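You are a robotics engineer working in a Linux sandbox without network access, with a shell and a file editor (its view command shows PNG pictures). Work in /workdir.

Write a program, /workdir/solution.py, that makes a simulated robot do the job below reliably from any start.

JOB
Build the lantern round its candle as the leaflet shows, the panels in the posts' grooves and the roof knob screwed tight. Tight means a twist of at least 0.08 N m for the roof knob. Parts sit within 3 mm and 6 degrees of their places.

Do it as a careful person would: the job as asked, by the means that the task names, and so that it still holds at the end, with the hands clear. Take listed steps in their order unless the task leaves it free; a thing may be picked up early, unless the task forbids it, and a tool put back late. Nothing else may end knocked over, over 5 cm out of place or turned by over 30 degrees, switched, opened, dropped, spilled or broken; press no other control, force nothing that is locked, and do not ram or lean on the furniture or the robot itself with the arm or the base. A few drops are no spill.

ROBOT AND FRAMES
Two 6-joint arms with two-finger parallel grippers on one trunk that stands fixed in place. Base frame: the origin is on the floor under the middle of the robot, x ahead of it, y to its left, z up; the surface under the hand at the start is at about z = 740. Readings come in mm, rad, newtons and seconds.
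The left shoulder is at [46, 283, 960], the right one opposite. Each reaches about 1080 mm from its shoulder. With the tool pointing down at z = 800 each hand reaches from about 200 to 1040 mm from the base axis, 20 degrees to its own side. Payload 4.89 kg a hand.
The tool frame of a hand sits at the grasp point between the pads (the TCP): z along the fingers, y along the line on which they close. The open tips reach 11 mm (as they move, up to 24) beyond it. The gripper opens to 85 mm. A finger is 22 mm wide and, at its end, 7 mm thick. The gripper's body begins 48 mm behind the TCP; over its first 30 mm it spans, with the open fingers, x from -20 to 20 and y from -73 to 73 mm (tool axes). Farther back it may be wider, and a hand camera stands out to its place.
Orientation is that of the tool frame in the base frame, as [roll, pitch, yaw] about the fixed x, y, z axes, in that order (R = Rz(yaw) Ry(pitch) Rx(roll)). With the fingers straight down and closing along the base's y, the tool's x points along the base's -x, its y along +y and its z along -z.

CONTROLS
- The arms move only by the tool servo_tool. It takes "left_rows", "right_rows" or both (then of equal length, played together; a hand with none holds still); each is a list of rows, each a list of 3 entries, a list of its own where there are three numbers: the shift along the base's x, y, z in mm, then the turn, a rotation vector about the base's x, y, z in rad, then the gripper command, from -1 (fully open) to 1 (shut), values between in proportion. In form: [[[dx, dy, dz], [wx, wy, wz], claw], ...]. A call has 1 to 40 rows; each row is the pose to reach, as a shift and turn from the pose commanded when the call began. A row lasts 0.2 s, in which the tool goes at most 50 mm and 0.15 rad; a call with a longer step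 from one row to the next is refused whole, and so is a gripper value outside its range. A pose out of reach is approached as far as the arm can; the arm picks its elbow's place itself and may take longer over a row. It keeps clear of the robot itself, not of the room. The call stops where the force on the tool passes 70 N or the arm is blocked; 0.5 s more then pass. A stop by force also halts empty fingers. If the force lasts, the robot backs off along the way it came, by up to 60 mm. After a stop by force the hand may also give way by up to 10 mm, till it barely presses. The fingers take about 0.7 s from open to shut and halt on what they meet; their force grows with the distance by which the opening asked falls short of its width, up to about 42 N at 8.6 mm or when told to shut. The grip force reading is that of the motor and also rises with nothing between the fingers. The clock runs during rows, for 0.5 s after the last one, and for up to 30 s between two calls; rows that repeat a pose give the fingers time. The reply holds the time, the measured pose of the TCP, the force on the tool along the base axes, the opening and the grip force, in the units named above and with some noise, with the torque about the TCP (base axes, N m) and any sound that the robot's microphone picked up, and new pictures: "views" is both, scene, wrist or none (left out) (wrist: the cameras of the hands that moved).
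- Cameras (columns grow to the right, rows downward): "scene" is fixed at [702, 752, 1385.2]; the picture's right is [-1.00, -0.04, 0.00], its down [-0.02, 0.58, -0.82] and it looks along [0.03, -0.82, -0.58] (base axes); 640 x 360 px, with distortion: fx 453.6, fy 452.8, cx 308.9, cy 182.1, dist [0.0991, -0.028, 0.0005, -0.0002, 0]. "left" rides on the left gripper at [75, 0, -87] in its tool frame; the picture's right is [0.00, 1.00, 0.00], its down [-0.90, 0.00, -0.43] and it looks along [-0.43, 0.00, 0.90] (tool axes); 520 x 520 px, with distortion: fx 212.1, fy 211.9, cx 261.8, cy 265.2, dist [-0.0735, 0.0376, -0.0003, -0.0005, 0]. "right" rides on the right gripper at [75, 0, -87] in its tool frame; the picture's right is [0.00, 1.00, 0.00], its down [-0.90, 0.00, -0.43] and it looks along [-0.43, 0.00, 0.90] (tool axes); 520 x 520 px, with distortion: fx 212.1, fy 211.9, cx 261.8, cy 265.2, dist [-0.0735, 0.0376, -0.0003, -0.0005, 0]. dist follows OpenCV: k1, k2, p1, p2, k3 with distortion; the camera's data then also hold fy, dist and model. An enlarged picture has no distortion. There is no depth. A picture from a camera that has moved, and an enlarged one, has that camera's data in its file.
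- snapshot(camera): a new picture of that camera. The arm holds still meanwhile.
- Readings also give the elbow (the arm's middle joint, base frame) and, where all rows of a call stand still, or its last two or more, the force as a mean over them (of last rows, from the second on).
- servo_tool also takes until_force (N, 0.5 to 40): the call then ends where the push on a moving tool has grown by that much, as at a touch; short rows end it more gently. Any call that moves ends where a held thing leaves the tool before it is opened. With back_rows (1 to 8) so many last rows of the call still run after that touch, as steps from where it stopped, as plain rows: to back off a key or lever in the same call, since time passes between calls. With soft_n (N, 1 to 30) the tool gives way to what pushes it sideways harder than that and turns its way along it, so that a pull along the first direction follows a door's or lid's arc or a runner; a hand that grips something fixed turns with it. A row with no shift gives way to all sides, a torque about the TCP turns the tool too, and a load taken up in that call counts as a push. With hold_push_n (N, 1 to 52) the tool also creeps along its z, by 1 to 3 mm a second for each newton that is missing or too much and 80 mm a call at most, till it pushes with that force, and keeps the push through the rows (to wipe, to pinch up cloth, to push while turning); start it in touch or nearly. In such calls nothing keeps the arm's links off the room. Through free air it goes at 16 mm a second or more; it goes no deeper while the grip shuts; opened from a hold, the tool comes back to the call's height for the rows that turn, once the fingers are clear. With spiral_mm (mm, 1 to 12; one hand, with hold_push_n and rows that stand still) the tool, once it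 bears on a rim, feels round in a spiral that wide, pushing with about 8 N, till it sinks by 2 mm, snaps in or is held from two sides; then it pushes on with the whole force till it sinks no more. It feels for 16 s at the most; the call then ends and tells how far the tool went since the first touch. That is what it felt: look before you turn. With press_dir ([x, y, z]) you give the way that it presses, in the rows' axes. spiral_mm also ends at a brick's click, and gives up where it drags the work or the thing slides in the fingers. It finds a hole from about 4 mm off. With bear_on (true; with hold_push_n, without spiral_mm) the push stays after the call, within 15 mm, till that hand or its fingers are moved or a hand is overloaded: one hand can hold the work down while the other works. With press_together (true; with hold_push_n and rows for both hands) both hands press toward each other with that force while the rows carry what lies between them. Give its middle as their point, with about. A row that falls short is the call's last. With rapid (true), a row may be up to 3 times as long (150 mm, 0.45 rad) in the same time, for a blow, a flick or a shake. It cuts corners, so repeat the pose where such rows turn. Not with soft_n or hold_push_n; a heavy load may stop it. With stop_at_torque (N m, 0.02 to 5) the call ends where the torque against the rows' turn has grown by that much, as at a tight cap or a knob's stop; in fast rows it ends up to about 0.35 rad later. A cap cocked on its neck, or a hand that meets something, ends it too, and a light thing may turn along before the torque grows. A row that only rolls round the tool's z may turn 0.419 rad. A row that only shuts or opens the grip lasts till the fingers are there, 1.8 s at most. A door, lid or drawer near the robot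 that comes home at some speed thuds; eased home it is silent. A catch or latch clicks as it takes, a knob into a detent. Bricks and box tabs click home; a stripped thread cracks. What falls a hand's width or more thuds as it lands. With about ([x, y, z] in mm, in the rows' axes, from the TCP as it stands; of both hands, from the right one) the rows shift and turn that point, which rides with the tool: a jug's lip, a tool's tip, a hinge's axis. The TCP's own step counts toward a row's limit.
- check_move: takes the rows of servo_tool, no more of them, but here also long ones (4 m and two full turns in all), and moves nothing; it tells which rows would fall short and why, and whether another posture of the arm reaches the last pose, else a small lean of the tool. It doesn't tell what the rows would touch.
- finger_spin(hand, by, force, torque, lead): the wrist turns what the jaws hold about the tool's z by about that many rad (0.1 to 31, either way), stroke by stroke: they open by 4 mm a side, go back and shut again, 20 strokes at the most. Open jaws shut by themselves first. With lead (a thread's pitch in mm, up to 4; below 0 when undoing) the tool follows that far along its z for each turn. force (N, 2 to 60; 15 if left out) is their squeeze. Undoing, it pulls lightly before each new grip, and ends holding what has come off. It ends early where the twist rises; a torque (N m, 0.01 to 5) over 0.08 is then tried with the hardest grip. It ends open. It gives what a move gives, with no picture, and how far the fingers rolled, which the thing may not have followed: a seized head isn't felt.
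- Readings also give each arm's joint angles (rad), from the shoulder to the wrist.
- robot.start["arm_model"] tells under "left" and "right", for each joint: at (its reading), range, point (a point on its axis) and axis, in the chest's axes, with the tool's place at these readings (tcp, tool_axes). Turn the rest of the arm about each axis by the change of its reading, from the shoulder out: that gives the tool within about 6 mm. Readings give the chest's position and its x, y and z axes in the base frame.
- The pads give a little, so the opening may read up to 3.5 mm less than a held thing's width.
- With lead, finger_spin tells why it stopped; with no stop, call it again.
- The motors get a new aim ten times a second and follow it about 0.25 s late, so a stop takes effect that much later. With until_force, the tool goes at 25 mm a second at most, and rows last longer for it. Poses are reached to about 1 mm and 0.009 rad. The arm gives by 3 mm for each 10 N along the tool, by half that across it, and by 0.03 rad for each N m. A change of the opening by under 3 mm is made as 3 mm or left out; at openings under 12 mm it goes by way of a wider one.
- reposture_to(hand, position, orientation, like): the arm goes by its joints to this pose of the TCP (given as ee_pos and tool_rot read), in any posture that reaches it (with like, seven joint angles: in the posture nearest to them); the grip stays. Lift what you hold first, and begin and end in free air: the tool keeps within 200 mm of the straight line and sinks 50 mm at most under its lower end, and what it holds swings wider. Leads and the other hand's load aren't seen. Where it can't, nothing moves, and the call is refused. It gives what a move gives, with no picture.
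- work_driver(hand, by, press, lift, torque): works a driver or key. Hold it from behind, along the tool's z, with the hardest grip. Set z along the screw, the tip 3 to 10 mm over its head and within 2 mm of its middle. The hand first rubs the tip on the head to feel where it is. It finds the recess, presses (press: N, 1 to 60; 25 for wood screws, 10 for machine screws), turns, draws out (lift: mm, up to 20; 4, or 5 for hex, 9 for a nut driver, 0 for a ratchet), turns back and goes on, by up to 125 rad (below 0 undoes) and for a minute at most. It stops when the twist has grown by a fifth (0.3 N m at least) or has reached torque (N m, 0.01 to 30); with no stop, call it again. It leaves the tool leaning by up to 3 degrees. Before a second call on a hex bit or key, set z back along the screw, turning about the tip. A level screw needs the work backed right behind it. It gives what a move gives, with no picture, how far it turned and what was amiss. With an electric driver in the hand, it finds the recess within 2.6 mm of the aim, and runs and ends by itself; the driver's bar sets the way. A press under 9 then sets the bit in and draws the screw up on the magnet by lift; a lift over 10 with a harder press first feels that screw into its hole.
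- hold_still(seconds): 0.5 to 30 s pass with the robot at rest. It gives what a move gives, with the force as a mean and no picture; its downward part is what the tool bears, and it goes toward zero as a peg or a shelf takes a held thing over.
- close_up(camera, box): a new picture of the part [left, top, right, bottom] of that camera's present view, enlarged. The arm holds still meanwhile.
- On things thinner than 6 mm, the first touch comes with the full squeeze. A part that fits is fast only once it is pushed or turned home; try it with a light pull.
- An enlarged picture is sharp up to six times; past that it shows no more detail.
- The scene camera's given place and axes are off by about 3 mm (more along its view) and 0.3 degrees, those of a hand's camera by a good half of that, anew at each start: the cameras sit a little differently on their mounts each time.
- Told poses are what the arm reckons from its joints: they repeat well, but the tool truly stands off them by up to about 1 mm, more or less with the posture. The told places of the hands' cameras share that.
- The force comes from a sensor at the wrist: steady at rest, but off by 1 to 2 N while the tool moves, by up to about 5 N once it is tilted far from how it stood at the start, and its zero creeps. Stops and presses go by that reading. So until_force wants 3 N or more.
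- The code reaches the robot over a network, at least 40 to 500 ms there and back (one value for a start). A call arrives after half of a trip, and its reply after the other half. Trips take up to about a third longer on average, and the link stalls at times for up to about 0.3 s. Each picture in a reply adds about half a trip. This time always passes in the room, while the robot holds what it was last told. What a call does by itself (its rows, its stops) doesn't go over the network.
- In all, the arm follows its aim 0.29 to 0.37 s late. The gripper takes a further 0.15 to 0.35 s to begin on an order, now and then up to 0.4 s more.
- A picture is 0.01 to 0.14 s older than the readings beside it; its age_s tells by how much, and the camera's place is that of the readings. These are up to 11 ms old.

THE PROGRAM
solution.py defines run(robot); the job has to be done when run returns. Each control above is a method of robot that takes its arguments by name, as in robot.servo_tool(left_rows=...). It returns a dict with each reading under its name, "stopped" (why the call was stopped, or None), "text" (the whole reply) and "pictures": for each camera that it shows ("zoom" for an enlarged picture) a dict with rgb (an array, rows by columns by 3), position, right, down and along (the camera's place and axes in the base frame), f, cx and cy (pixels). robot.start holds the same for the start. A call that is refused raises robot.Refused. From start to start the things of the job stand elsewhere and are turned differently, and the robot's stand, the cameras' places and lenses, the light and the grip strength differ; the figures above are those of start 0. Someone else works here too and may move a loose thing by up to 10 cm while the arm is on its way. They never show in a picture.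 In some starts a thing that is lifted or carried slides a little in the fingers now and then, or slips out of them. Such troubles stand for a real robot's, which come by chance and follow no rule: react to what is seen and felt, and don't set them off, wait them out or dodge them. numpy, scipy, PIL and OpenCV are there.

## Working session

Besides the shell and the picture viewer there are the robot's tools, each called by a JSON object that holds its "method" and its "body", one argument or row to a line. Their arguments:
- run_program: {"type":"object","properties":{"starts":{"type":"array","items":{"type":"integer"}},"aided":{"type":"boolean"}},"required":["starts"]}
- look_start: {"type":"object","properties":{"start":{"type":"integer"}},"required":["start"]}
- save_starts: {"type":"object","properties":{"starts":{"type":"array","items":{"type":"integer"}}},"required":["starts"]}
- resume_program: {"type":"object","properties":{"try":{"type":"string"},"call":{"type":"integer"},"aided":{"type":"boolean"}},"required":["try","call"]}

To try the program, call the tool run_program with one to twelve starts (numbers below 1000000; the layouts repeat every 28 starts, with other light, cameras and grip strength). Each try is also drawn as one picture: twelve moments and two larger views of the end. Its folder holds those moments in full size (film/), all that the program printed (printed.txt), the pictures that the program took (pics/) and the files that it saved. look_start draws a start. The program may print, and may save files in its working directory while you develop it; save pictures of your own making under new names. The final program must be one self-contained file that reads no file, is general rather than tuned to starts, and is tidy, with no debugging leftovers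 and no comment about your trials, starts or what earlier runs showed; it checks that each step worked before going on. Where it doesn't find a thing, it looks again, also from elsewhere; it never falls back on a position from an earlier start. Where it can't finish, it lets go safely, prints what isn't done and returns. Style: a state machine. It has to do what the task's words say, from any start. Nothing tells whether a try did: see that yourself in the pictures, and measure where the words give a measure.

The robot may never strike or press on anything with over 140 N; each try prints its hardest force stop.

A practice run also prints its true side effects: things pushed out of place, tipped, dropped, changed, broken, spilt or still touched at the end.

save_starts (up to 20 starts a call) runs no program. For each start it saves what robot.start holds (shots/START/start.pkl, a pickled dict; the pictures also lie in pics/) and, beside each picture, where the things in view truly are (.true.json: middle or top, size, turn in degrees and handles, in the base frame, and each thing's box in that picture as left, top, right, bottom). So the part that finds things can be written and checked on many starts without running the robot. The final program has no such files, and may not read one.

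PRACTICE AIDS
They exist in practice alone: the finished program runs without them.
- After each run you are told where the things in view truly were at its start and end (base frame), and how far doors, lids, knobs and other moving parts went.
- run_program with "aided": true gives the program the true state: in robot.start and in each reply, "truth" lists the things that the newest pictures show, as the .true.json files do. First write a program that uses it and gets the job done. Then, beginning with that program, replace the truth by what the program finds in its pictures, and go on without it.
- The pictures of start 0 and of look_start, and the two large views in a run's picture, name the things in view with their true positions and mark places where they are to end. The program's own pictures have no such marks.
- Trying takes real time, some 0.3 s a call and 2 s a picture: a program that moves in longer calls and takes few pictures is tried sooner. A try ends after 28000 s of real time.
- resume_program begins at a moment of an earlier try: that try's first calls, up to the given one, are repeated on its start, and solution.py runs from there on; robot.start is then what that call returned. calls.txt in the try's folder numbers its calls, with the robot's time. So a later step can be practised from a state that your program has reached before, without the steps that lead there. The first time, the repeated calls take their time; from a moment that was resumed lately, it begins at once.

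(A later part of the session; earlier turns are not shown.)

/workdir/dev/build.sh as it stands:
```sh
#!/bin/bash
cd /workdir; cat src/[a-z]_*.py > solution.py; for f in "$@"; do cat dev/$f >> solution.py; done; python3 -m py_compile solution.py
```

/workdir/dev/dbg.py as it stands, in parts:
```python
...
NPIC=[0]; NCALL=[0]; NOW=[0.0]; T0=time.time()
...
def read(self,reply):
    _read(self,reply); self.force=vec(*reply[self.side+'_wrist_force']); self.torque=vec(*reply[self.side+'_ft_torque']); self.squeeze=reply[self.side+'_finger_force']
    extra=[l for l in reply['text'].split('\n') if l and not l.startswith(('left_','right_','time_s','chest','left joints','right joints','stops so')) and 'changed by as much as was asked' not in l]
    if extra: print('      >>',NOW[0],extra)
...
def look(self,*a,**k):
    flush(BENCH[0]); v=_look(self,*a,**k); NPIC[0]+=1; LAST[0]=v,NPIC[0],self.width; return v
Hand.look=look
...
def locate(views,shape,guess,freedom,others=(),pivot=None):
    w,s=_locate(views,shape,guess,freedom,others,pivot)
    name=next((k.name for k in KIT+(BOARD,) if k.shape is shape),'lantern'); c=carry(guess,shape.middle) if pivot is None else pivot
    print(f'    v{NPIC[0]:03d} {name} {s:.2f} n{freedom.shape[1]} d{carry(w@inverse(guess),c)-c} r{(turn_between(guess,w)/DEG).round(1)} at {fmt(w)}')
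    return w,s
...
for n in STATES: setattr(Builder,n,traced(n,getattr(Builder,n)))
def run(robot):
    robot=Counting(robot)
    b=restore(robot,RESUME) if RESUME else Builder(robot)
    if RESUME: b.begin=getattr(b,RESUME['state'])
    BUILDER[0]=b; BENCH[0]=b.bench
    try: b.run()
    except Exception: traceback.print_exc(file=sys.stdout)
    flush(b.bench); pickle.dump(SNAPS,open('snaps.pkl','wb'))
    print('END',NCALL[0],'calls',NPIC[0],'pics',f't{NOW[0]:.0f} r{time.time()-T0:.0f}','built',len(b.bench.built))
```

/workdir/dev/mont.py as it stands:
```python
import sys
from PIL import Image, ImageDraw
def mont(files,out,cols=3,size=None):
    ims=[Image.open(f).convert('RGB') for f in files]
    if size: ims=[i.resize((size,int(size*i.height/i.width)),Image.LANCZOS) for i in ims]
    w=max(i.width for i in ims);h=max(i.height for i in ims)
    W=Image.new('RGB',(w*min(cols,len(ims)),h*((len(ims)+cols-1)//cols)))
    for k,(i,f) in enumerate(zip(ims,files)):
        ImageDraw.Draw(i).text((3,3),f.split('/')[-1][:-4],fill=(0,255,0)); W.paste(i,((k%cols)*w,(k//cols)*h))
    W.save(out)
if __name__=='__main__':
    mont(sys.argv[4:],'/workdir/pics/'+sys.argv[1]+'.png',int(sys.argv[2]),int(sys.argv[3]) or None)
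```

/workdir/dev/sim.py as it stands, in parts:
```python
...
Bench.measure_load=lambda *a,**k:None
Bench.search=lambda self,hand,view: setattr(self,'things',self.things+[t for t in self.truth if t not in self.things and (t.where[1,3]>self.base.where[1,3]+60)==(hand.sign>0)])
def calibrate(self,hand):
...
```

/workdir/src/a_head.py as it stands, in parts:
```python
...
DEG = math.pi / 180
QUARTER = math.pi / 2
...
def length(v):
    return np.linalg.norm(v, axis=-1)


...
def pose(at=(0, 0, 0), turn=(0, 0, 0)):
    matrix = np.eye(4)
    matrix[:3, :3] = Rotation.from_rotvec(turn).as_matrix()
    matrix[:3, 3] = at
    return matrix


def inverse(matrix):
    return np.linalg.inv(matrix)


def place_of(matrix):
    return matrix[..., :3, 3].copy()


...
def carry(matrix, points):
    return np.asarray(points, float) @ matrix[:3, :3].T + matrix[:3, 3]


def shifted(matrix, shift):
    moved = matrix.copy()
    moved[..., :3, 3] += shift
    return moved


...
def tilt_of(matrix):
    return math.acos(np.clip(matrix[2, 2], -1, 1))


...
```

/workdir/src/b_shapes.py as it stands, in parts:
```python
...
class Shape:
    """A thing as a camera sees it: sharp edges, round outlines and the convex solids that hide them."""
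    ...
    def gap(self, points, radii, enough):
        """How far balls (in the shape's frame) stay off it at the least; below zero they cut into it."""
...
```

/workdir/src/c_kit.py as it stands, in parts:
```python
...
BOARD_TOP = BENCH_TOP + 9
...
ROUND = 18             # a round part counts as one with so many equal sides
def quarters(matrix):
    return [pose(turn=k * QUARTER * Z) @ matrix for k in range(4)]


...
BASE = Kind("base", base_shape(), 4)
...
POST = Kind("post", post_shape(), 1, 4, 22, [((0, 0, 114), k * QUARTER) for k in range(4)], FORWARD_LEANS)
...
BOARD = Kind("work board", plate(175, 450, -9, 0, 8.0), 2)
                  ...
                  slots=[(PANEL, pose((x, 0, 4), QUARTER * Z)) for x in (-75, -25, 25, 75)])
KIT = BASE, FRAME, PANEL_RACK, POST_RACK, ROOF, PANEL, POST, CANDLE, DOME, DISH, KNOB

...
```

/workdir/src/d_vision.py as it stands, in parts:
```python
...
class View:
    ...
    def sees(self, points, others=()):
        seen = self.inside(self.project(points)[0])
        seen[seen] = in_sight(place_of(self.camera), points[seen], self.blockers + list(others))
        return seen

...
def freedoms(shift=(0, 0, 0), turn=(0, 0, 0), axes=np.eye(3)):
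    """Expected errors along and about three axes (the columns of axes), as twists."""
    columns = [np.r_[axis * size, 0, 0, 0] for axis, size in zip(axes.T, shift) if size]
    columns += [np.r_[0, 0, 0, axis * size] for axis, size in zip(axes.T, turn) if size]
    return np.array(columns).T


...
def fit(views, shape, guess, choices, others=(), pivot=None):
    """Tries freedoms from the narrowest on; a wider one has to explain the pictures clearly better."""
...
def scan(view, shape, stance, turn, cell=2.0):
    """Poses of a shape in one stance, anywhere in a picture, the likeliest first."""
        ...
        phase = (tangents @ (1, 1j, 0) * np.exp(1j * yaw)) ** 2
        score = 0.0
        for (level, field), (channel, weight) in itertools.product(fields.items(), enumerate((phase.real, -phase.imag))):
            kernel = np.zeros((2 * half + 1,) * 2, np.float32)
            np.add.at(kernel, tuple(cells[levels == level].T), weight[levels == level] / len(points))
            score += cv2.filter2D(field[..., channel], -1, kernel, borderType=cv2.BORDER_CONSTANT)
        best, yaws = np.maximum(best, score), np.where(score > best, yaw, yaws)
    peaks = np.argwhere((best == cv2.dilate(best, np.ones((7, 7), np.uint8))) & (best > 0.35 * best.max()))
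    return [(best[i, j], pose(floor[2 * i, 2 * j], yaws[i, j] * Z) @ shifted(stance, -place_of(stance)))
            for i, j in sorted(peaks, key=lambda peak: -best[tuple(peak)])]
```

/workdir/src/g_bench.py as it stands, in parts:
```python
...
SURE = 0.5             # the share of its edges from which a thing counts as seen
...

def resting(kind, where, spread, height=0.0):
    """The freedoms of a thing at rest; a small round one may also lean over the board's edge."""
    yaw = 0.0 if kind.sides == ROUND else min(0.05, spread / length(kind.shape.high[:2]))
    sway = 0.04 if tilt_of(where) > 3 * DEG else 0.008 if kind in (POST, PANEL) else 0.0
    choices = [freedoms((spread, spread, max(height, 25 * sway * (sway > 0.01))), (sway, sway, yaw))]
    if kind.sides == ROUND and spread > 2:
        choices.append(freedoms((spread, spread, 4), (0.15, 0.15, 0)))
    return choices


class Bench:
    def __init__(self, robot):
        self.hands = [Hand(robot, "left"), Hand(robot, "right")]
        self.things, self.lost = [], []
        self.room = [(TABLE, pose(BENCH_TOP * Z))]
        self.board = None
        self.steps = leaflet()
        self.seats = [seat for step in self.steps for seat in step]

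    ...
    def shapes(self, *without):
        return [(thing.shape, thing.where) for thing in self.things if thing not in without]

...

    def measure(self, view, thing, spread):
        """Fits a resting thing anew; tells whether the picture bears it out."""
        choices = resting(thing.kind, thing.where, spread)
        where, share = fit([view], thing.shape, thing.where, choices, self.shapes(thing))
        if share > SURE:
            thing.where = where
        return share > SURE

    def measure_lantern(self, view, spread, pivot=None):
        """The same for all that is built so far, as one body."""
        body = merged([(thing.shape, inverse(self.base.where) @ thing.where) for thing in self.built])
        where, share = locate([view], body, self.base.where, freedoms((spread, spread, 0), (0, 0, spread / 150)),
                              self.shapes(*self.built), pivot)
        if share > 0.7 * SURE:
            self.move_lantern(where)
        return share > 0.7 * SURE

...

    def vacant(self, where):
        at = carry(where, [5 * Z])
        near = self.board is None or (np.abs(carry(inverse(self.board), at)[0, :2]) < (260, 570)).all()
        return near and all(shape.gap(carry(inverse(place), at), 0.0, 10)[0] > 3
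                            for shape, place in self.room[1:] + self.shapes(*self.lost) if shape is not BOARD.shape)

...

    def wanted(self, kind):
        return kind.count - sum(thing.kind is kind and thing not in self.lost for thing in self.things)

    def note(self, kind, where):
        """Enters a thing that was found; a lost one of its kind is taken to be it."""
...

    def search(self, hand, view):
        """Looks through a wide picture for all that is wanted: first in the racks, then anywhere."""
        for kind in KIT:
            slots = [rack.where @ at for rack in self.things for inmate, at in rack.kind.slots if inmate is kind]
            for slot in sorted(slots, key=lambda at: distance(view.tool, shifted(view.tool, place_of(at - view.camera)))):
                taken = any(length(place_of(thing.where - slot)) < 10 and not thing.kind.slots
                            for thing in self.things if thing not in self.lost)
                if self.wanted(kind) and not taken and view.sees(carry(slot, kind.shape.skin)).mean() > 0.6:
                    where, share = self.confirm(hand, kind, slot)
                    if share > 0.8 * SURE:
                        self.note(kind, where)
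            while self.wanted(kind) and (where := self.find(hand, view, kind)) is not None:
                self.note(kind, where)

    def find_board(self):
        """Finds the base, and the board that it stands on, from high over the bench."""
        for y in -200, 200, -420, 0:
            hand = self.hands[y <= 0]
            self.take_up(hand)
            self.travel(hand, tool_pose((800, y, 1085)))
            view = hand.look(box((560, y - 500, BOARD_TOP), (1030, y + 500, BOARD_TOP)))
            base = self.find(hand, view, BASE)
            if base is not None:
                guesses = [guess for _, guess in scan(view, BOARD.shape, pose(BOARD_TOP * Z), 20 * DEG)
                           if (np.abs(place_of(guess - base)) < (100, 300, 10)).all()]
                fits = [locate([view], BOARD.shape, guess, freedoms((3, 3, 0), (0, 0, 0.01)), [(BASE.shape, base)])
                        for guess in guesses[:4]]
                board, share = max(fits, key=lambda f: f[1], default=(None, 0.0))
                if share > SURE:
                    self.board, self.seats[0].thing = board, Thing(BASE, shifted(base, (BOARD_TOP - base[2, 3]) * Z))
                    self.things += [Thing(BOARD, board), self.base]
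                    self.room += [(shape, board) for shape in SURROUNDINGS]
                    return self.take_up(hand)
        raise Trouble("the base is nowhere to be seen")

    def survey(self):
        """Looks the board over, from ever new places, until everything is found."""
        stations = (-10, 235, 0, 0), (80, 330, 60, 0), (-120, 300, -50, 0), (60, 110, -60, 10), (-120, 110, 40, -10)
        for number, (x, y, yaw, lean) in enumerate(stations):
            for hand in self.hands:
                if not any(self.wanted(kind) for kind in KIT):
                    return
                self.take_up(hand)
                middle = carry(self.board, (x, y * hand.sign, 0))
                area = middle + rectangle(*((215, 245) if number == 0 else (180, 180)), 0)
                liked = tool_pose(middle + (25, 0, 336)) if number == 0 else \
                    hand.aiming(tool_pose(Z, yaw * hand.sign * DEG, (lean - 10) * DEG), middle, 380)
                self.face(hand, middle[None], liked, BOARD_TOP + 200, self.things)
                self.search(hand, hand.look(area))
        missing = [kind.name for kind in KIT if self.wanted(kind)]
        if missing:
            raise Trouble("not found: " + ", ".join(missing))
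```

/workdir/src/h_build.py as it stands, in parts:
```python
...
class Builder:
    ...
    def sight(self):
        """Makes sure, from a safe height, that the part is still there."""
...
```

```bash
cd /workdir/runs/014_start0; grep -v "^    v0" printed.txt; awk '$3>=0.55 || $4>=0.55 && $2~/top|panel|post|work/' printed.txt | grep "^    v0" | cut -c1-130
```

```text
[0 t0 r0] begin
  calibrated right [ 1.66 -0.92 -2.05] [-0.04 -0.08  0.03] [0.   0.   0.49] [775.04 -66.09 749.  ] y-0.0 t[0. 0.]
[14 t27 r31] survey
  calibrated left [0.03 0.48 1.04] [-0.07 -0.05  0.  ] [0.   0.   0.07] [775.3 -65.3 749. ] y-0.1 t[0. 0.]
[57 t93 r158] choose
==================== dish right [ 913.6 -369.4  787.5] yaw -0 lean 3 -> [776.6 -65.3 802.4] yaw -0 lean -10
[57 t93 r158] view_seat
[59 t113 r161] sight
[61 t116 r164] choose
==================== dish right [ 918.1 -365.8  783.1] yaw -0 lean 2 -> [776.3 -66.  802.4] yaw -0 lean -10
[61 t116 r164] view_seat
[63 t119 r167] sight
[65 t123 r172] survey
[75 t140 r194] choose
==================== dish right [ 920.4 -371.3  771.5] yaw 20 lean -0 -> [776.2 -65.7 802.4] yaw -0 lean -10
[75 t140 r194] view_seat
[77 t145 r197] sight
[79 t149 r201] survey
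[89 t166 r222] choose
==================== dish right [ 922.2 -370.1  768.8] yaw -40 lean -1 -> [776.4 -66.1 802.4] yaw -0 lean -10
[89 t166 r222] view_seat
[91 t171 r225] sight
[93 t174 r227] choose
Trouble: no grip takes the dish to its place
[93 t174 r227] recover
END 93 calls 60 pics t174 r227 built 1
    v001 base 0.97 n4 d[-0.06  1.28 -1.46] r[0.  0.  0.2] at [776.34 -68.02 747.54] y0.2 t[0. 0.]
    v001 base 0.55 n4 d[-1.82  2.19 -1.7 ] r[ 0.   0.  -0.2] at [712.58 120.89 747.3 ] y-0.2 t[0. 0.]
    v001 base 0.56 n4 d[-2.25  3.29 -6.94] r[ 0.   0.  -0.1] at [700.15 113.99 742.06] y-0.1 t[0. 0.]
    v002 base 0.87 n4 d[-0.04  0.89 -2.31] r[ 0.   0.  -0.2] at [776.3  -67.12 746.69] y0.0 t[0. 0.]
    v002 work board 0.92 n3 d[-0.04 -0.58  0.  ] r[0.  0.  0.2] at [786.36 -65.88 749.  ] y0.0 t[0. 0.]
    v002 work board 0.81 n3 d[-0.06 -0.27  0.  ] r[ 0.   0.  -0.2] at [ 786.34 -217.57  749.  ] y-0.0 t[0. 0.]
    v002 work board 0.72 n3 d[-0.03 -0.78  0.  ] r[0.  0.  0.2] at [ 786.37 -196.08  749.  ] y-0.0 t[0. 0.]
    v002 work board 0.78 n3 d[-0.06  1.7   0.  ] r[ 0.   0.  -0.2] at [ 786.34 -231.6   749.  ] y-0.0 t[0. 0.]
    v003 base 0.98 n4 d[-0.25 -0.37 -2.22] r[0. 0. 0.] at [776.05 -67.49 746.78] y0.0 t[0. 0.]
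    v004 base 1.00 n4 d[ 0.8  -0.16 -1.6 ] r[0. 0. 0.] at [777.11 -67.28 747.4 ] y0.0 t[0. 0.]
    v005 base 0.98 n4 d[ 0.04  2.64 -2.34] r[ 0.  0. -0.] at [776.34 -64.48 746.66] y0.0 t[0. 0.]
    v006 base 0.96 n4 d[-2.4   0.17 -2.25] r[ 0.   0.  -0.1] at [773.91 -66.95 746.75] y-0.1 t[0. 0.]
    v007 base 0.98 n4 d[-1.17  1.11  0.61] r[ 0.   0.  -0.1] at [773.87 -64.98 749.61] y-0.1 t[0. 0.]
    v008 base 0.93 n4 d[-0.94  0.89 -0.36] r[ 0.   0.  -0.1] at [774.1  -65.21 748.64] y-0.1 t[0. 0.]
    v009 base 0.96 n4 d[0.57 2.01 0.53] r[ 0.   0.  -0.1] at [775.61 -64.08 749.53] y-0.1 t[0. 0.]
    v010 base 0.93 n4 d[-0.19  0.19  1.51] r[ 0.   0.  -0.1] at [774.86 -65.9  750.51] y-0.1 t[0. 0.]
    v011 top frame 0.95 n3 d[-0.45 -0.63  0.  ] r[ 0.   0.  -0.2] at [716.83 126.2  749.  ] y-0.2 t[0. 0.]
    v011 top frame 0.69 n3 d[ 0.28 -0.95  0.  ] r[0.  0.  0.4] at [751.56 125.88 749.  ] y0.4 t[0. 0.]
    v011 top frame 0.60 n3 d[ 0.24 -0.8   0.  ] r[0.  0.  0.1] at [751.52 160.03 749.  ] y0.1 t[0. 0.]
    v011 top frame 0.62 n3 d[-0.4  -0.96  0.  ] r[ 0.   0.  -0.1] at [716.88 159.87 749.  ] y-0.1 t[0. 0.]
    v011 top frame 0.53 n3 d[-0.14  0.37  0.  ] r[ 0.   0.  -0.6] at [751.14  91.2  749.  ] y-0.6 t[0. 0.]
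    v012 top frame 0.79 n3 d[0.84 1.03 0.  ] r[0.  0.  0.1] at [717.68 127.22 749.  ] y-0.1 t[0. 0.]
    v012 panel rack 0.74 n3 d[2.48 1.26 0.  ] r[ 0.   0.  -0.1] at [737.76 110.08 749.  ] y89.9 t[0. 0.]
    v012 panel rack 0.79 n3 d[-0.67  0.81  0.  ] r[0.  0.  1.6] at [734.61 143.63 749.  ] y-0.2 t[0. 0.]
    v012 panel rack 0.67 n3 d[ 2.47 -1.58  0.  ] r[0. 0. 0.] at [737.75 117.25 749.  ] y90.0 t[0. 0.]
    v012 panel rack 0.74 n3 d[-1.27  0.96  0.  ] r[ 0.   0.  -0.2] at [690.01 143.79 749.  ] y-0.2 t[0. 0.]
    v012 panel rack 0.76 n3 d[-0.13  0.36  0.  ] r[ 0.   0.  -0.1] at [845.15 299.18 749.  ] y-0.1 t[0. 0.]
    v013 panel rack 0.64 n3 d[ 0.56 -0.66  0.  ] r[ 0.  0. -0.] at [735.17 142.97 749.  ] y-0.2 t[0. 0.]
    v014 panel rack 0.80 n3 d[0.29 0.4  0.  ] r[ 0.   0.  -0.1] at [845.44 299.58 749.  ] y-0.2 t[0. 0.]
    v014 post rack 0.76 n3 d[-0.81 -0.14  0.  ] r[0.  0.  1.1] at [884.47 128.69 749.  ] y-0.2 t[0. 0.]
    v014 post rack 0.51 n3 d[-1.41 -1.59  0.  ] r[0.  0.  0.4] at [737.87 137.24 749.  ] y-0.9 t[0. 0.]
    v014 post rack 0.57 n3 d[-0.33 -1.47  0.  ] r[0.  0.  0.7] at [728.95 137.36 749.  ] y-0.6 t[0. 0.]
    v014 post rack 0.44 n3 d[ 2.36 -1.33  0.  ] r[ 0.   0.  -1.6] at [707.64 137.5  749.  ] y-0.3 t[0. 0.]
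    v014 post rack 0.67 n3 d[-3.8   0.09  0.  ] r[0.  0.  1.3] at [849.49 128.92 749.  ] y0.0 t[0. 0.]
    v015 post rack 0.75 n3 d[0.65 0.73 0.  ] r[0. 0. 0.] at [885.13 129.42 749.  ] y-0.2 t[0. 0.]
    v016 post rack 0.49 n3 d[0.54 0.53 0.  ] r[ 0.   0.  -0.2] at [850.03 129.45 749.  ] y-0.2 t[0. 0.]
    v017 panel 0.91 n5 d[ 0.37  0.24 -0.  ] r[ 0.1 -0.1 -0. ] at [770.95 300.11 753.  ] y89.8 t[-0.1 -0.1]
    v018 panel 0.74 n5 d[ 0.14 -0.33  0.  ] r[-0.3  0.1 -0.2] at [820.49 299.04 753.  ] y89.6 t[0.1 0.3]
    v019 panel 0.79 n5 d[ 0.24 -0.16  0.  ] r[-0.2  0.  -0.3] at [870.65 299.19 753.  ] y89.6 t[0.  0.2]
    v020 panel 0.80 n5 d[ 0.13 -0.05 -0.  ] r[-0.2  0.2 -0.4] at [920.36 299.06 753.  ] y89.4 t[0.2 0.2]
    v021 post 0.52 n5 d[1.29 0.09 0.  ] r[ 0.3 -0.9  1.3] at [854.58 162.93 753.01] y91.2 t[-0.9 -0.3]
    v021 post 0.43 n5 d[ 1.29 -0.05  0.  ] r[-0.  -1.   0.1] at [854.74 162.44 753.01] y180.0 t[-1.  0.]
    v021 post 0.97 n5 d[ 1.25 -0.08  0.  ] r[-0. -1.  0.] at [854.66 162.41 753.01] y-90.1 t[-1.  0.]
    v021 post 0.91 n5 d[1.11 0.06 0.  ] r[ 0.2 -0.8  1. ] at [854.34 162.87 753.01] y0.9 t[-0.8 -0.2]
    v022 post 0.96 n5 d[ 2.11 -1.11  0.  ] r[-0.9 -1.5 -0.8] at [855.97  94.23 753.03] y179.1 t[-1.5  1. ]
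    v022 post 0.88 n5 d[ 2.03 -1.09  0.  ] r[-0.9 -1.4 -0.6] at [855.8   94.33 753.03] y-90.7 t[-1.4  0.9]
    v022 post 0.58 n5 d[ 2.12 -1.16  0.  ] r[-0.9 -1.4 -0.6] at [855.92  94.25 753.03] y-0.7 t[-1.4  0.9]
    v022 post 0.73 n5 d[ 2.19 -1.17 -0.  ] r[-1.  -1.5 -0.8] at [856.11  94.14 753.04] y89.0 t[-1.5  1. ]
    v023 post 0.91 n5 d[-0.27  0.08 -0.  ] r[0.1 0.1 0.2] at [917.78 162.49 753.  ] y0.1 t[ 0.1 -0.1]
    v023 post 0.55 n5 d[-0.16  0.12  0.  ] r[0.1 0.1 0.4] at [917.96 162.55 753.  ] y90.3 t[ 0.1 -0.1]
    v023 post 0.38 n5 d[ 0.09 -0.09  0.  ] r[-0.  -0.2 -0.2] at [918.49 162.2  753.  ] y179.7 t[-0.2  0. ]
    v023 post 0.88 n5 d[ 0.05 -0.14  0.  ] r[-0.1 -0.1 -0.3] at [918.44 162.11 753.  ] y-90.5 t[-0.1  0.1]
    v024 post 0.89 n5 d[ 1.31 -0.57  0.  ] r[-0.4 -1.  -0.6] at [920.57  95.23 753.01] y-90.7 t[-1.   0.4]
    v024 post 0.61 n5 d[ 1.42 -0.59  0.  ] r[-0.4 -1.1 -0.7] at [920.76  95.27 753.01] y-0.8 t[-1.1  0.4]
    v024 post 0.40 n5 d[ 1.34 -0.58  0.  ] r[-0.4 -1.  -0.7] at [920.58  95.29 753.01] y89.2 t[-1.   0.4]
    v024 post 0.50 n5 d[ 1.21 -0.55  0.  ] r[-0.4 -0.9 -0.6] at [920.36  95.28 753.01] y179.3 t[-0.9  0.4]
    v024 candle 0.55 n2 d[-1.1  -1.77  0.  ] r[0. 0. 0.] at [590.18 131.05 749.  ] y0.0 t[0. 0.]
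    v024 candle 0.62 n5 d[-0.77 -4.03  2.28] r[-8.5  1.2  0. ] at [589.68 123.13 751.71] y0.0 t[1.2 8.4]
    v024 candle 0.58 n2 d[-6.27 -0.02  0.  ] r[0. 0. 0.] at [585.01 174.81 749.  ] y0.0 t[0. 0.]
    v024 candle 0.67 n5 d[-1.18 -0.28  9.83] r[0.5 5.  0. ] at [586.76 174.88 758.98] y0.0 t[ 5.  -0.5]
    v024 candle 0.55 n5 d[-1.56 -4.51  0.93] r[-9.4  1.1  0. ] at [589.02  78.02 750.46] y0.0 t[1.  9.4]
    v026 dome 0.55 n2 d[-0.63  0.75  0.  ] r[0. 0. 0.] at [564.66 175.57 749.  ] y0.0 t[0. 0.]
    v030 knob 0.56 n5 d[ 1.65 -0.06  0.29] r[ 1.  -3.5  0. ] at [749.74  97.   749.31] y0.0 t[-3.5 -1. ]
    v033 roof 0.88 n3 d[0.68 0.22 0.  ] r[0.  0.  0.8] at [ 724.87 -256.32  749.  ] y-0.1 t[0. 0.]
    v034 roof 0.77 n3 d[0.33 0.16 0.  ] r[0.  0.  0.2] at [ 725.21 -256.16  749.  ] y0.0 t[0. 0.]
    v034 candle 0.85 n2 d[0.18 0.25 0.  ] r[0. 0. 0.] at [ 846.37 -294.28  749.  ] y0.0 t[0. 0.]
    v034 candle 0.84 n5 d[3.11 2.5  8.66] r[ 7.7 -4.6  0. ] at [ 852.41 -286.87  758.13] y0.0 t[-4.6 -7.7]
    v034 candle 0.72 n2 d[ 0.49 -1.05  0.  ] r[0. 0. 0.] at [ 894.68 -361.58  749.  ] y0.0 t[0. 0.]
    v034 candle 0.85 n5 d[ 6.1  -3.78  9.01] r[ -8.6 -16.4   0. ] at [ 911.12 -369.98  760.  ] y0.0 t[-16.1   8.4]
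    v034 candle 0.96 n2 d[-0.96  0.3   0.  ] r[0. 0. 0.] at [ 883.23 -464.24  749.  ] y0.0 t[0. 0.]
    v034 candle 0.64 n5 d[-4.34  7.95  1.6 ] r[13.5  6.8  0. ] at [ 581.37 -177.62  751.93] y0.0 t[  6.7 -13.3]
    v035 candle 0.96 n2 d[ 0.5  -0.02  0.  ] r[0. 0. 0.] at [ 883.73 -464.26  749.  ] y0.0 t[0. 0.]
    v035 dome 0.87 n2 d[-1.15 -1.09  0.  ] r[0. 0. 0.] at [ 867.05 -293.63  749.  ] y0.0 t[0. 0.]
    v035 dome 0.98 n5 d[-2.39 -0.33 13.42] r[ 1.2 -9.   0. ] at [ 866.9  -292.72  762.51] y0.0 t[-9.  -1.2]
    v035 dome 0.85 n2 d[0.14 0.53 0.  ] r[0. 0. 0.] at [ 924.34 -372.01  749.  ] y0.0 t[0. 0.]
    v035 dome 0.90 n5 d[ 1.46  0.15 -1.5 ] r[ 2.1 -6.4  0. ] at [ 926.43 -372.13  747.55] y0.0 t[-6.4 -2.1]
    v035 dome 0.98 n2 d[-1.14  1.91  0.  ] r[0. 0. 0.] at [ 909.05 -490.63  749.  ] y0.0 t[0. 0.]
    v037 dome 0.81 n5 d[-2.26  0.37  7.39] r[-1.1  5.9  0. ] at [ 863.92 -292.48  769.82] y0.0 t[-3.1 -0.1]
    v037 dome 0.79 n5 d[-3.39  0.33 10.73] r[-1.3  8.2 -0. ] at [ 862.52 -292.55  773.15] y0.0 t[-0.8  0.1]
    v037 dish 1.00 n2 d[ 1.52 -0.27  0.  ] r[0. 0. 0.] at [ 867.71 -292.8   749.  ] y0.0 t[0. 0.]
    v037 dish 0.63 n5 d[-4.66  4.55  8.8 ] r[-2.  -9.7  0. ] at [ 918.89 -366.27  757.92] y0.0 t[-9.7  2. ]
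    v038 dish 1.00 n2 d[0.54 0.5  0.  ] r[0. 0. 0.] at [ 868.25 -292.3   749.  ] y0.0 t[0. 0.]
    v039 knob 0.99 n2 d[ 1.4  -1.52  0.  ] r[0. 0. 0.] at [ 817.59 -468.06  749.  ] y0.0 t[0. 0.]
    v039 knob 0.56 n2 d[-0.99  2.4   0.  ] r[0. 0. 0.] at [ 851.2  -290.14  749.  ] y0.0 t[0. 0.]
    v039 knob 0.71 n5 d[-0.51 -1.6  -0.35] r[-1.2 -0.3  0. ] at [ 851.75 -294.4   748.66] y0.0 t[-0.3  1.2]
    v039 knob 0.61 n5 d[-2.74  1.61  1.4 ] r[12.3 -1.4  0. ] at [ 577.77 -138.16  750.7 ] y0.0 t[ -1.4 -12.2]
    v040 knob 0.93 n2 d[ 0.51 -0.03  0.  ] r[0. 0. 0.] at [ 818.1  -468.09  749.  ] y0.0 t[0. 0.]
    v041 lantern 0.96 n3 d[-0.37 -0.69  0.  ] r[0.  0.  0.1] at [774.93 -65.99 749.  ] y-0.1 t[0. 0.]
    v043 lantern 0.96 n3 d[-0.11  0.33  0.  ] r[0. 0. 0.] at [774.82 -65.66 749.  ] y-0.0 t[0. 0.]
    v045 dish 0.57 n5 d[-1.61 -0.86  2.15] r[5.6 5.2 0. ] at [896.35 211.94 751.22] y0.0 t[ 5.2 -5.6]
    v048 dish 1.00 n2 d[ 0.63 -1.1   0.  ] r[0. 0. 0.] at [ 867.22 -292.54  749.  ] y0.0 t[0. 0.]
    v048 dish 0.59 n5 d[-4.67  3.77  8.22] r[  0.3 -11.1   0. ] at [ 919.47 -365.64  757.37] y0.0 t[-11.1  -0.3]
    v049 dish 1.00 n2 d[0.95 0.5  0.  ] r[0. 0. 0.] at [ 868.18 -292.04  749.  ] y0.0 t[0. 0.]
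    v050 dish 0.57 n5 d[-0.08 -2.12 -5.85] r[ 4.1 -8.9  0. ] at [ 923.53 -369.78  743.27] y0.0 t[-8.8 -4.1]
    v051 lantern 0.96 n3 d[ 0.25 -0.47  0.  ] r[ 0.  0. -0.] at [775.06 -66.13 749.  ] y-0.0 t[0. 0.]
    v056 dish 1.00 n2 d[0.88 0.09 0.  ] r[0. 0. 0.] at [ 868.08 -292.85  749.  ] y0.0 t[0. 0.]
    v056 dish 0.56 n5 d[-5.22  4.65  8.03] r[-1.6 -6.3  0. ] at [ 918.85 -366.51  757.08] y0.0 t[-6.2  1.6]
    v057 dish 1.00 n2 d[0.37 0.47 0.  ] r[0. 0. 0.] at [ 868.45 -292.38  749.  ] y0.0 t[0. 0.]
    v059 lantern 0.94 n3 d[-0.08  0.16  0.  ] r[0. 0. 0.] at [774.98 -65.97 749.  ] y-0.0 t[0. 0.]
    v060 dish 0.67 n5 d[ 3.18 -1.49 -6.64] r[ 4.9  7.8 -0. ] at [ 927.18 -372.57  733.85] y-40.0 t[-0.1  0.1]
```

```bash
cd /workdir/dev; D=../runs/014_start0; python3 mont.py m1 3 0 $D/v021.jpg $D/v022.jpg $D/v023.jpg $D/v037.jpg $D/v038.jpg $D/v040.jpg
```

```text
(no output)
```

View /workdir/pics/m1.png

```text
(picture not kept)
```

```bash
cd /workdir; python3 - <<'E'
p='/workdir/src/g_bench.py'; s=open(p).read()
a=s.index('def resting('); b=s.index('class Bench:')
s=s[:a]+s[b:]
a=s.index('    def measure(self, view'); b=s.index('    def measure_lantern')
s=s[:a]+'''    def fit_resting(self, view, kind, guess, spread, others):
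        """Fits a thing at rest: level as a rule, but a small round one may hang over the board's edge."""
        yaw = 0.0 if kind.sides == ROUND else min(0.05, spread / length(kind.shape.high[:2]))
        sway = 0.04 if tilt_of(guess) > 3 * DEG else 0.0
        choices = [freedoms((spread, spread, 25 * sway if self.base else 2.0), (sway, sway, yaw))]
        if kind.sides == ROUND and (np.abs(place_of(inverse(self.board) @ guess)) > BOARD.shape.high - 15)[:2].any():
            choices.append(freedoms((spread, spread, 4), (0.15, 0.15, 0)))
        where, share = fit([view], kind.shape, guess, choices, others)
        return where, share * (where[2, 3] < max(guess[2, 3], BOARD_TOP) + 3 + 4 * (self.base is None))

    def measure(self, view, thing, spread):
        """Fits a resting thing anew; tells whether the picture bears it out."""
        where, share = self.fit_resting(view, thing.kind, thing.where, spread, self.shapes(thing))
        if share > SURE:
            thing.where = where
        return share > SURE

'''+s[b:]
a=s.index('    def vacant('); b=s.index('    def wanted(')
s=s[:a]+'''    def vacant(self, kind, where):
        """Whether a thing could lie there: on or by the board, and not in another's place."""
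        if self.board is None:
            return True
        footprint = carry(where, np.r_[kind.shape.skin, [Z]]) * (1, 1, 0) + (BOARD_TOP + 9) * Z
        gaps = [shape.gap(carry(inverse(place), footprint), 0.0, 1.0).min() for shape, place in self.shapes(*self.lost)]
        return min(gaps) > -3 and (np.abs(place_of(inverse(self.board) @ where))[:2] < (215, 560)).all()

    def judge(self, view, kind, guess):
        """The pose that fits best near a guess, and its support, counting less where little of it is in sight."""
        others = self.shapes(*self.lost)
        where, share = self.fit_resting(view, kind, guess, 3.0, others)
        if kind is POST:
            tops = [locate([view], POST_TOP, where @ turn, freedoms((1, 1, 0), (0, 0, 0.03)), others)
                    for turn in quarters(pose())]
            where, share = max(tops, key=lambda top: top[1])
        seen = view.sees(carry(where, kind.shape.skin + Z), others).mean()
        return where, share * min(1.0, seen / 0.4)

    def confirm(self, hand, kind, guess):
        return self.judge(hand.look(carry(guess, kind.shape.corners), 12), kind, guess)

    def find(self, hand, view, kind, sure):
        """The best-borne-out pose of a thing of this kind that the picture shows, or None."""
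        turn = {ROUND: 0.0, 2: math.pi}.get(kind.sides, QUARTER)
        guesses = (guess for guess in scan(view, kind.shape, pose(BOARD_TOP * Z), turn) if self.vacant(kind, guess))
        fits = sorted((self.judge(view, kind, guess) for guess in itertools.islice(guesses, 5)), key=lambda f: -f[1])
        best = None, sure
        for guess, share in fits[:3]:
            if share > sure - 0.1 and best[1] < 0.78:
                best = max(best, self.confirm(hand, kind, guess), key=lambda f: f[1])
        return best[0]

'''+s[b:]
a=s.index('    def search('); b=s.index('    def find_board(')
s=s[:a]+'''    def search(self, hand, view, sure):
        """Looks through a wide picture for all that is wanted: first in the racks, then anywhere."""
        for kind in KIT:
            slots = [rack.where @ at for rack in self.things for inmate, at in rack.kind.slots if inmate is kind]
            for slot in sorted(slots, key=lambda at: length(place_of(at - view.camera))):
                taken = any(thing.kind is kind and length(place_of(thing.where - slot)) < 10
                            for thing in self.things if thing not in self.lost)
                if self.wanted(kind) and not taken and view.sees(carry(slot, kind.shape.skin)).mean() > 0.6:
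                    where, share = self.confirm(hand, kind, slot)
                    if share > sure - 0.1:
                        self.note(kind, where)
            while self.wanted(kind) and (where := self.find(hand, view, kind, sure)) is not None:
                self.note(kind, where)

'''+s[b:]
s=s.replace("base = self.find(hand, view, BASE)","base = self.find(hand, view, BASE, 0.65)")
s=s.replace("[guess for _, guess in scan(","[guess for guess in scan(")
s=s.replace("self.search(hand, hand.look(area))","self.search(hand, hand.look(area), 0.68 - 0.03 * number)")
open(p,'w').write(s)
p='/workdir/src/d_vision.py'; s=open(p).read()
s=s.replace("return [(best[i, j], pose(floor[2 * i, 2 * j], yaws[i, j] * Z) @ shifted(stance, -place_of(stance)))","return [pose(floor[2 * i, 2 * j], yaws[i, j] * Z) @ shifted(stance, -place_of(stance))")
open(p,'w').write(s)
p='/workdir/src/c_kit.py'; s=open(p).read()
s=s.replace('''KIT = BASE''','''POST_TOP = Shape(POST.shape.solids, [edge for edge in POST.shape.edges if min(edge[0][2], edge[1][2]) > 0], 1.0)
KIT = BASE''')
open(p,'w').write(s)
p='/workdir/dev/dbg.py'; s=open(p).read()
s=s.replace("if k.shape is shape),'lantern')","if k.shape is shape),'top' if shape is POST_TOP else 'lantern').replace(' ','_')")
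s=s.replace("print(f'    v{NPIC[0]:03d} {name}","print(f'    v{views[0].n:03d} {name}").replace("LAST[0]=v,NPIC[0],self.width;","LAST[0]=v,NPIC[0],self.width; v.n=NPIC[0];")
s=s.replace("def run(robot):","""import builtins
LOG=[]
def print(*a,**k):
    LOG.append(' '.join(map(str,a)))
    if LOG[-1].startswith(('Trouble','END','Not done','Traceback','The lantern')): builtins.print(LOG[-1][:1500])
def run(robot):""").replace("except Exception: traceback.print_exc(file=sys.stdout)","except Exception: print(traceback.format_exc())")
s+="    open('log.txt','w').write('\\n'.join(LOG)+'\\n')\n"
open(p,'w').write(s)
p='/workdir/dev/sim.py'; s=open(p).read()
s=s.replace("lambda self,hand,view: setattr","lambda self,hand,view,sure: setattr")
open(p,'w').write(s)
E
dev/build.sh dbg.py
```

```text
(no output)
```

{"method": "run_program", "body": {
  "starts": [0]
}}

```text
start 0: the program ran to its end; ended at 228 s after 138 calls; force stops 0; side effects: none; picture: runs/015_start0/film.png
truly, at the start (base frame, mm): candle dish middle [868.0, -291.0, 757.0], turned -163.0 degrees; pillar candle middle [884.0, -463.0, 787.0], turned 74.0 degrees; corner post middle [852.0, 163.0, 823.0], turned -90.0 degrees; crossed panel middle [770.0, 300.0, 810.0], turned -90.0 degrees; corner post middle [852.0, 97.0, 823.0], turned -180.0 degrees; crossed panel middle [820.0, 300.0, 810.0], turned -90.0 degrees; corner post middle [918.0, 163.0, 823.0], turned 0.0 degrees; crossed panel middle [870.0, 300.0, 810.0], turned -90.0 degrees; corner post middle [918.0, 97.0, 823.0], turned -90.0 degrees; crossed panel middle [920.0, 300.0, 810.0], turned -90.0 degrees; top frame middle [718.0, 127.0, 758.0], turned -90.0 degrees; lantern roof middle [725.0, -255.0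, 792.0], turned -90.0 degrees; cupola dome middle [925.0, -370.0, 756.0], turned -168.0 degrees; roof knob middle [818.0, -466.0, 762.0], turned -101.0 degrees; lantern work board middle [785.0, -65.0, 754.0], turned -90.0 degrees; lantern base middle [775.0, -65.0, 764.0], turned -90.0 degrees
truly, at the end (base frame, mm): candle dish middle [775.0, -65.0, 781.0], turned -163.0 degrees; pillar candle middle [862.0, -380.0, 787.0], turned 80.0 degrees; corner post middle [852.0, 163.0, 823.0], turned -90.0 degrees; crossed panel middle [770.0, 300.0, 810.0], turned -90.0 degrees; corner post middle [852.0, 97.0, 823.0], turned 180.0 degrees; crossed panel middle [820.0, 300.0, 810.0], turned -90.0 degrees; corner post middle [918.0, 163.0, 823.0], turned 0.0 degrees; crossed panel middle [870.0, 300.0, 810.0], turned -90.0 degrees; corner post middle [918.0, 97.0, 823.0], turned -90.0 degrees; crossed panel middle [920.0, 300.0, 810.0], turned -90.0 degrees; top frame middle [718.0, 127.0, 758.0], turned -90.0 degrees; lantern roof middle [725.0, -255.0, 792.0], turned -90.0 degrees; cupola dome middle [925.0, -370.0, 756.0], turned -168.0 degrees; roof knob middle [818.0, -466.0, 762.0], turned -101.0 degrees; lantern base middle [775.0, -65.0, 764.0], turned -90.0 degrees; lantern leaflet middle [1113.0, -154.0, 873.0], turned -98.0 degrees
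Trouble: the candle has left the fingers
END 138 calls 88 pics t228 r290 built 2
```

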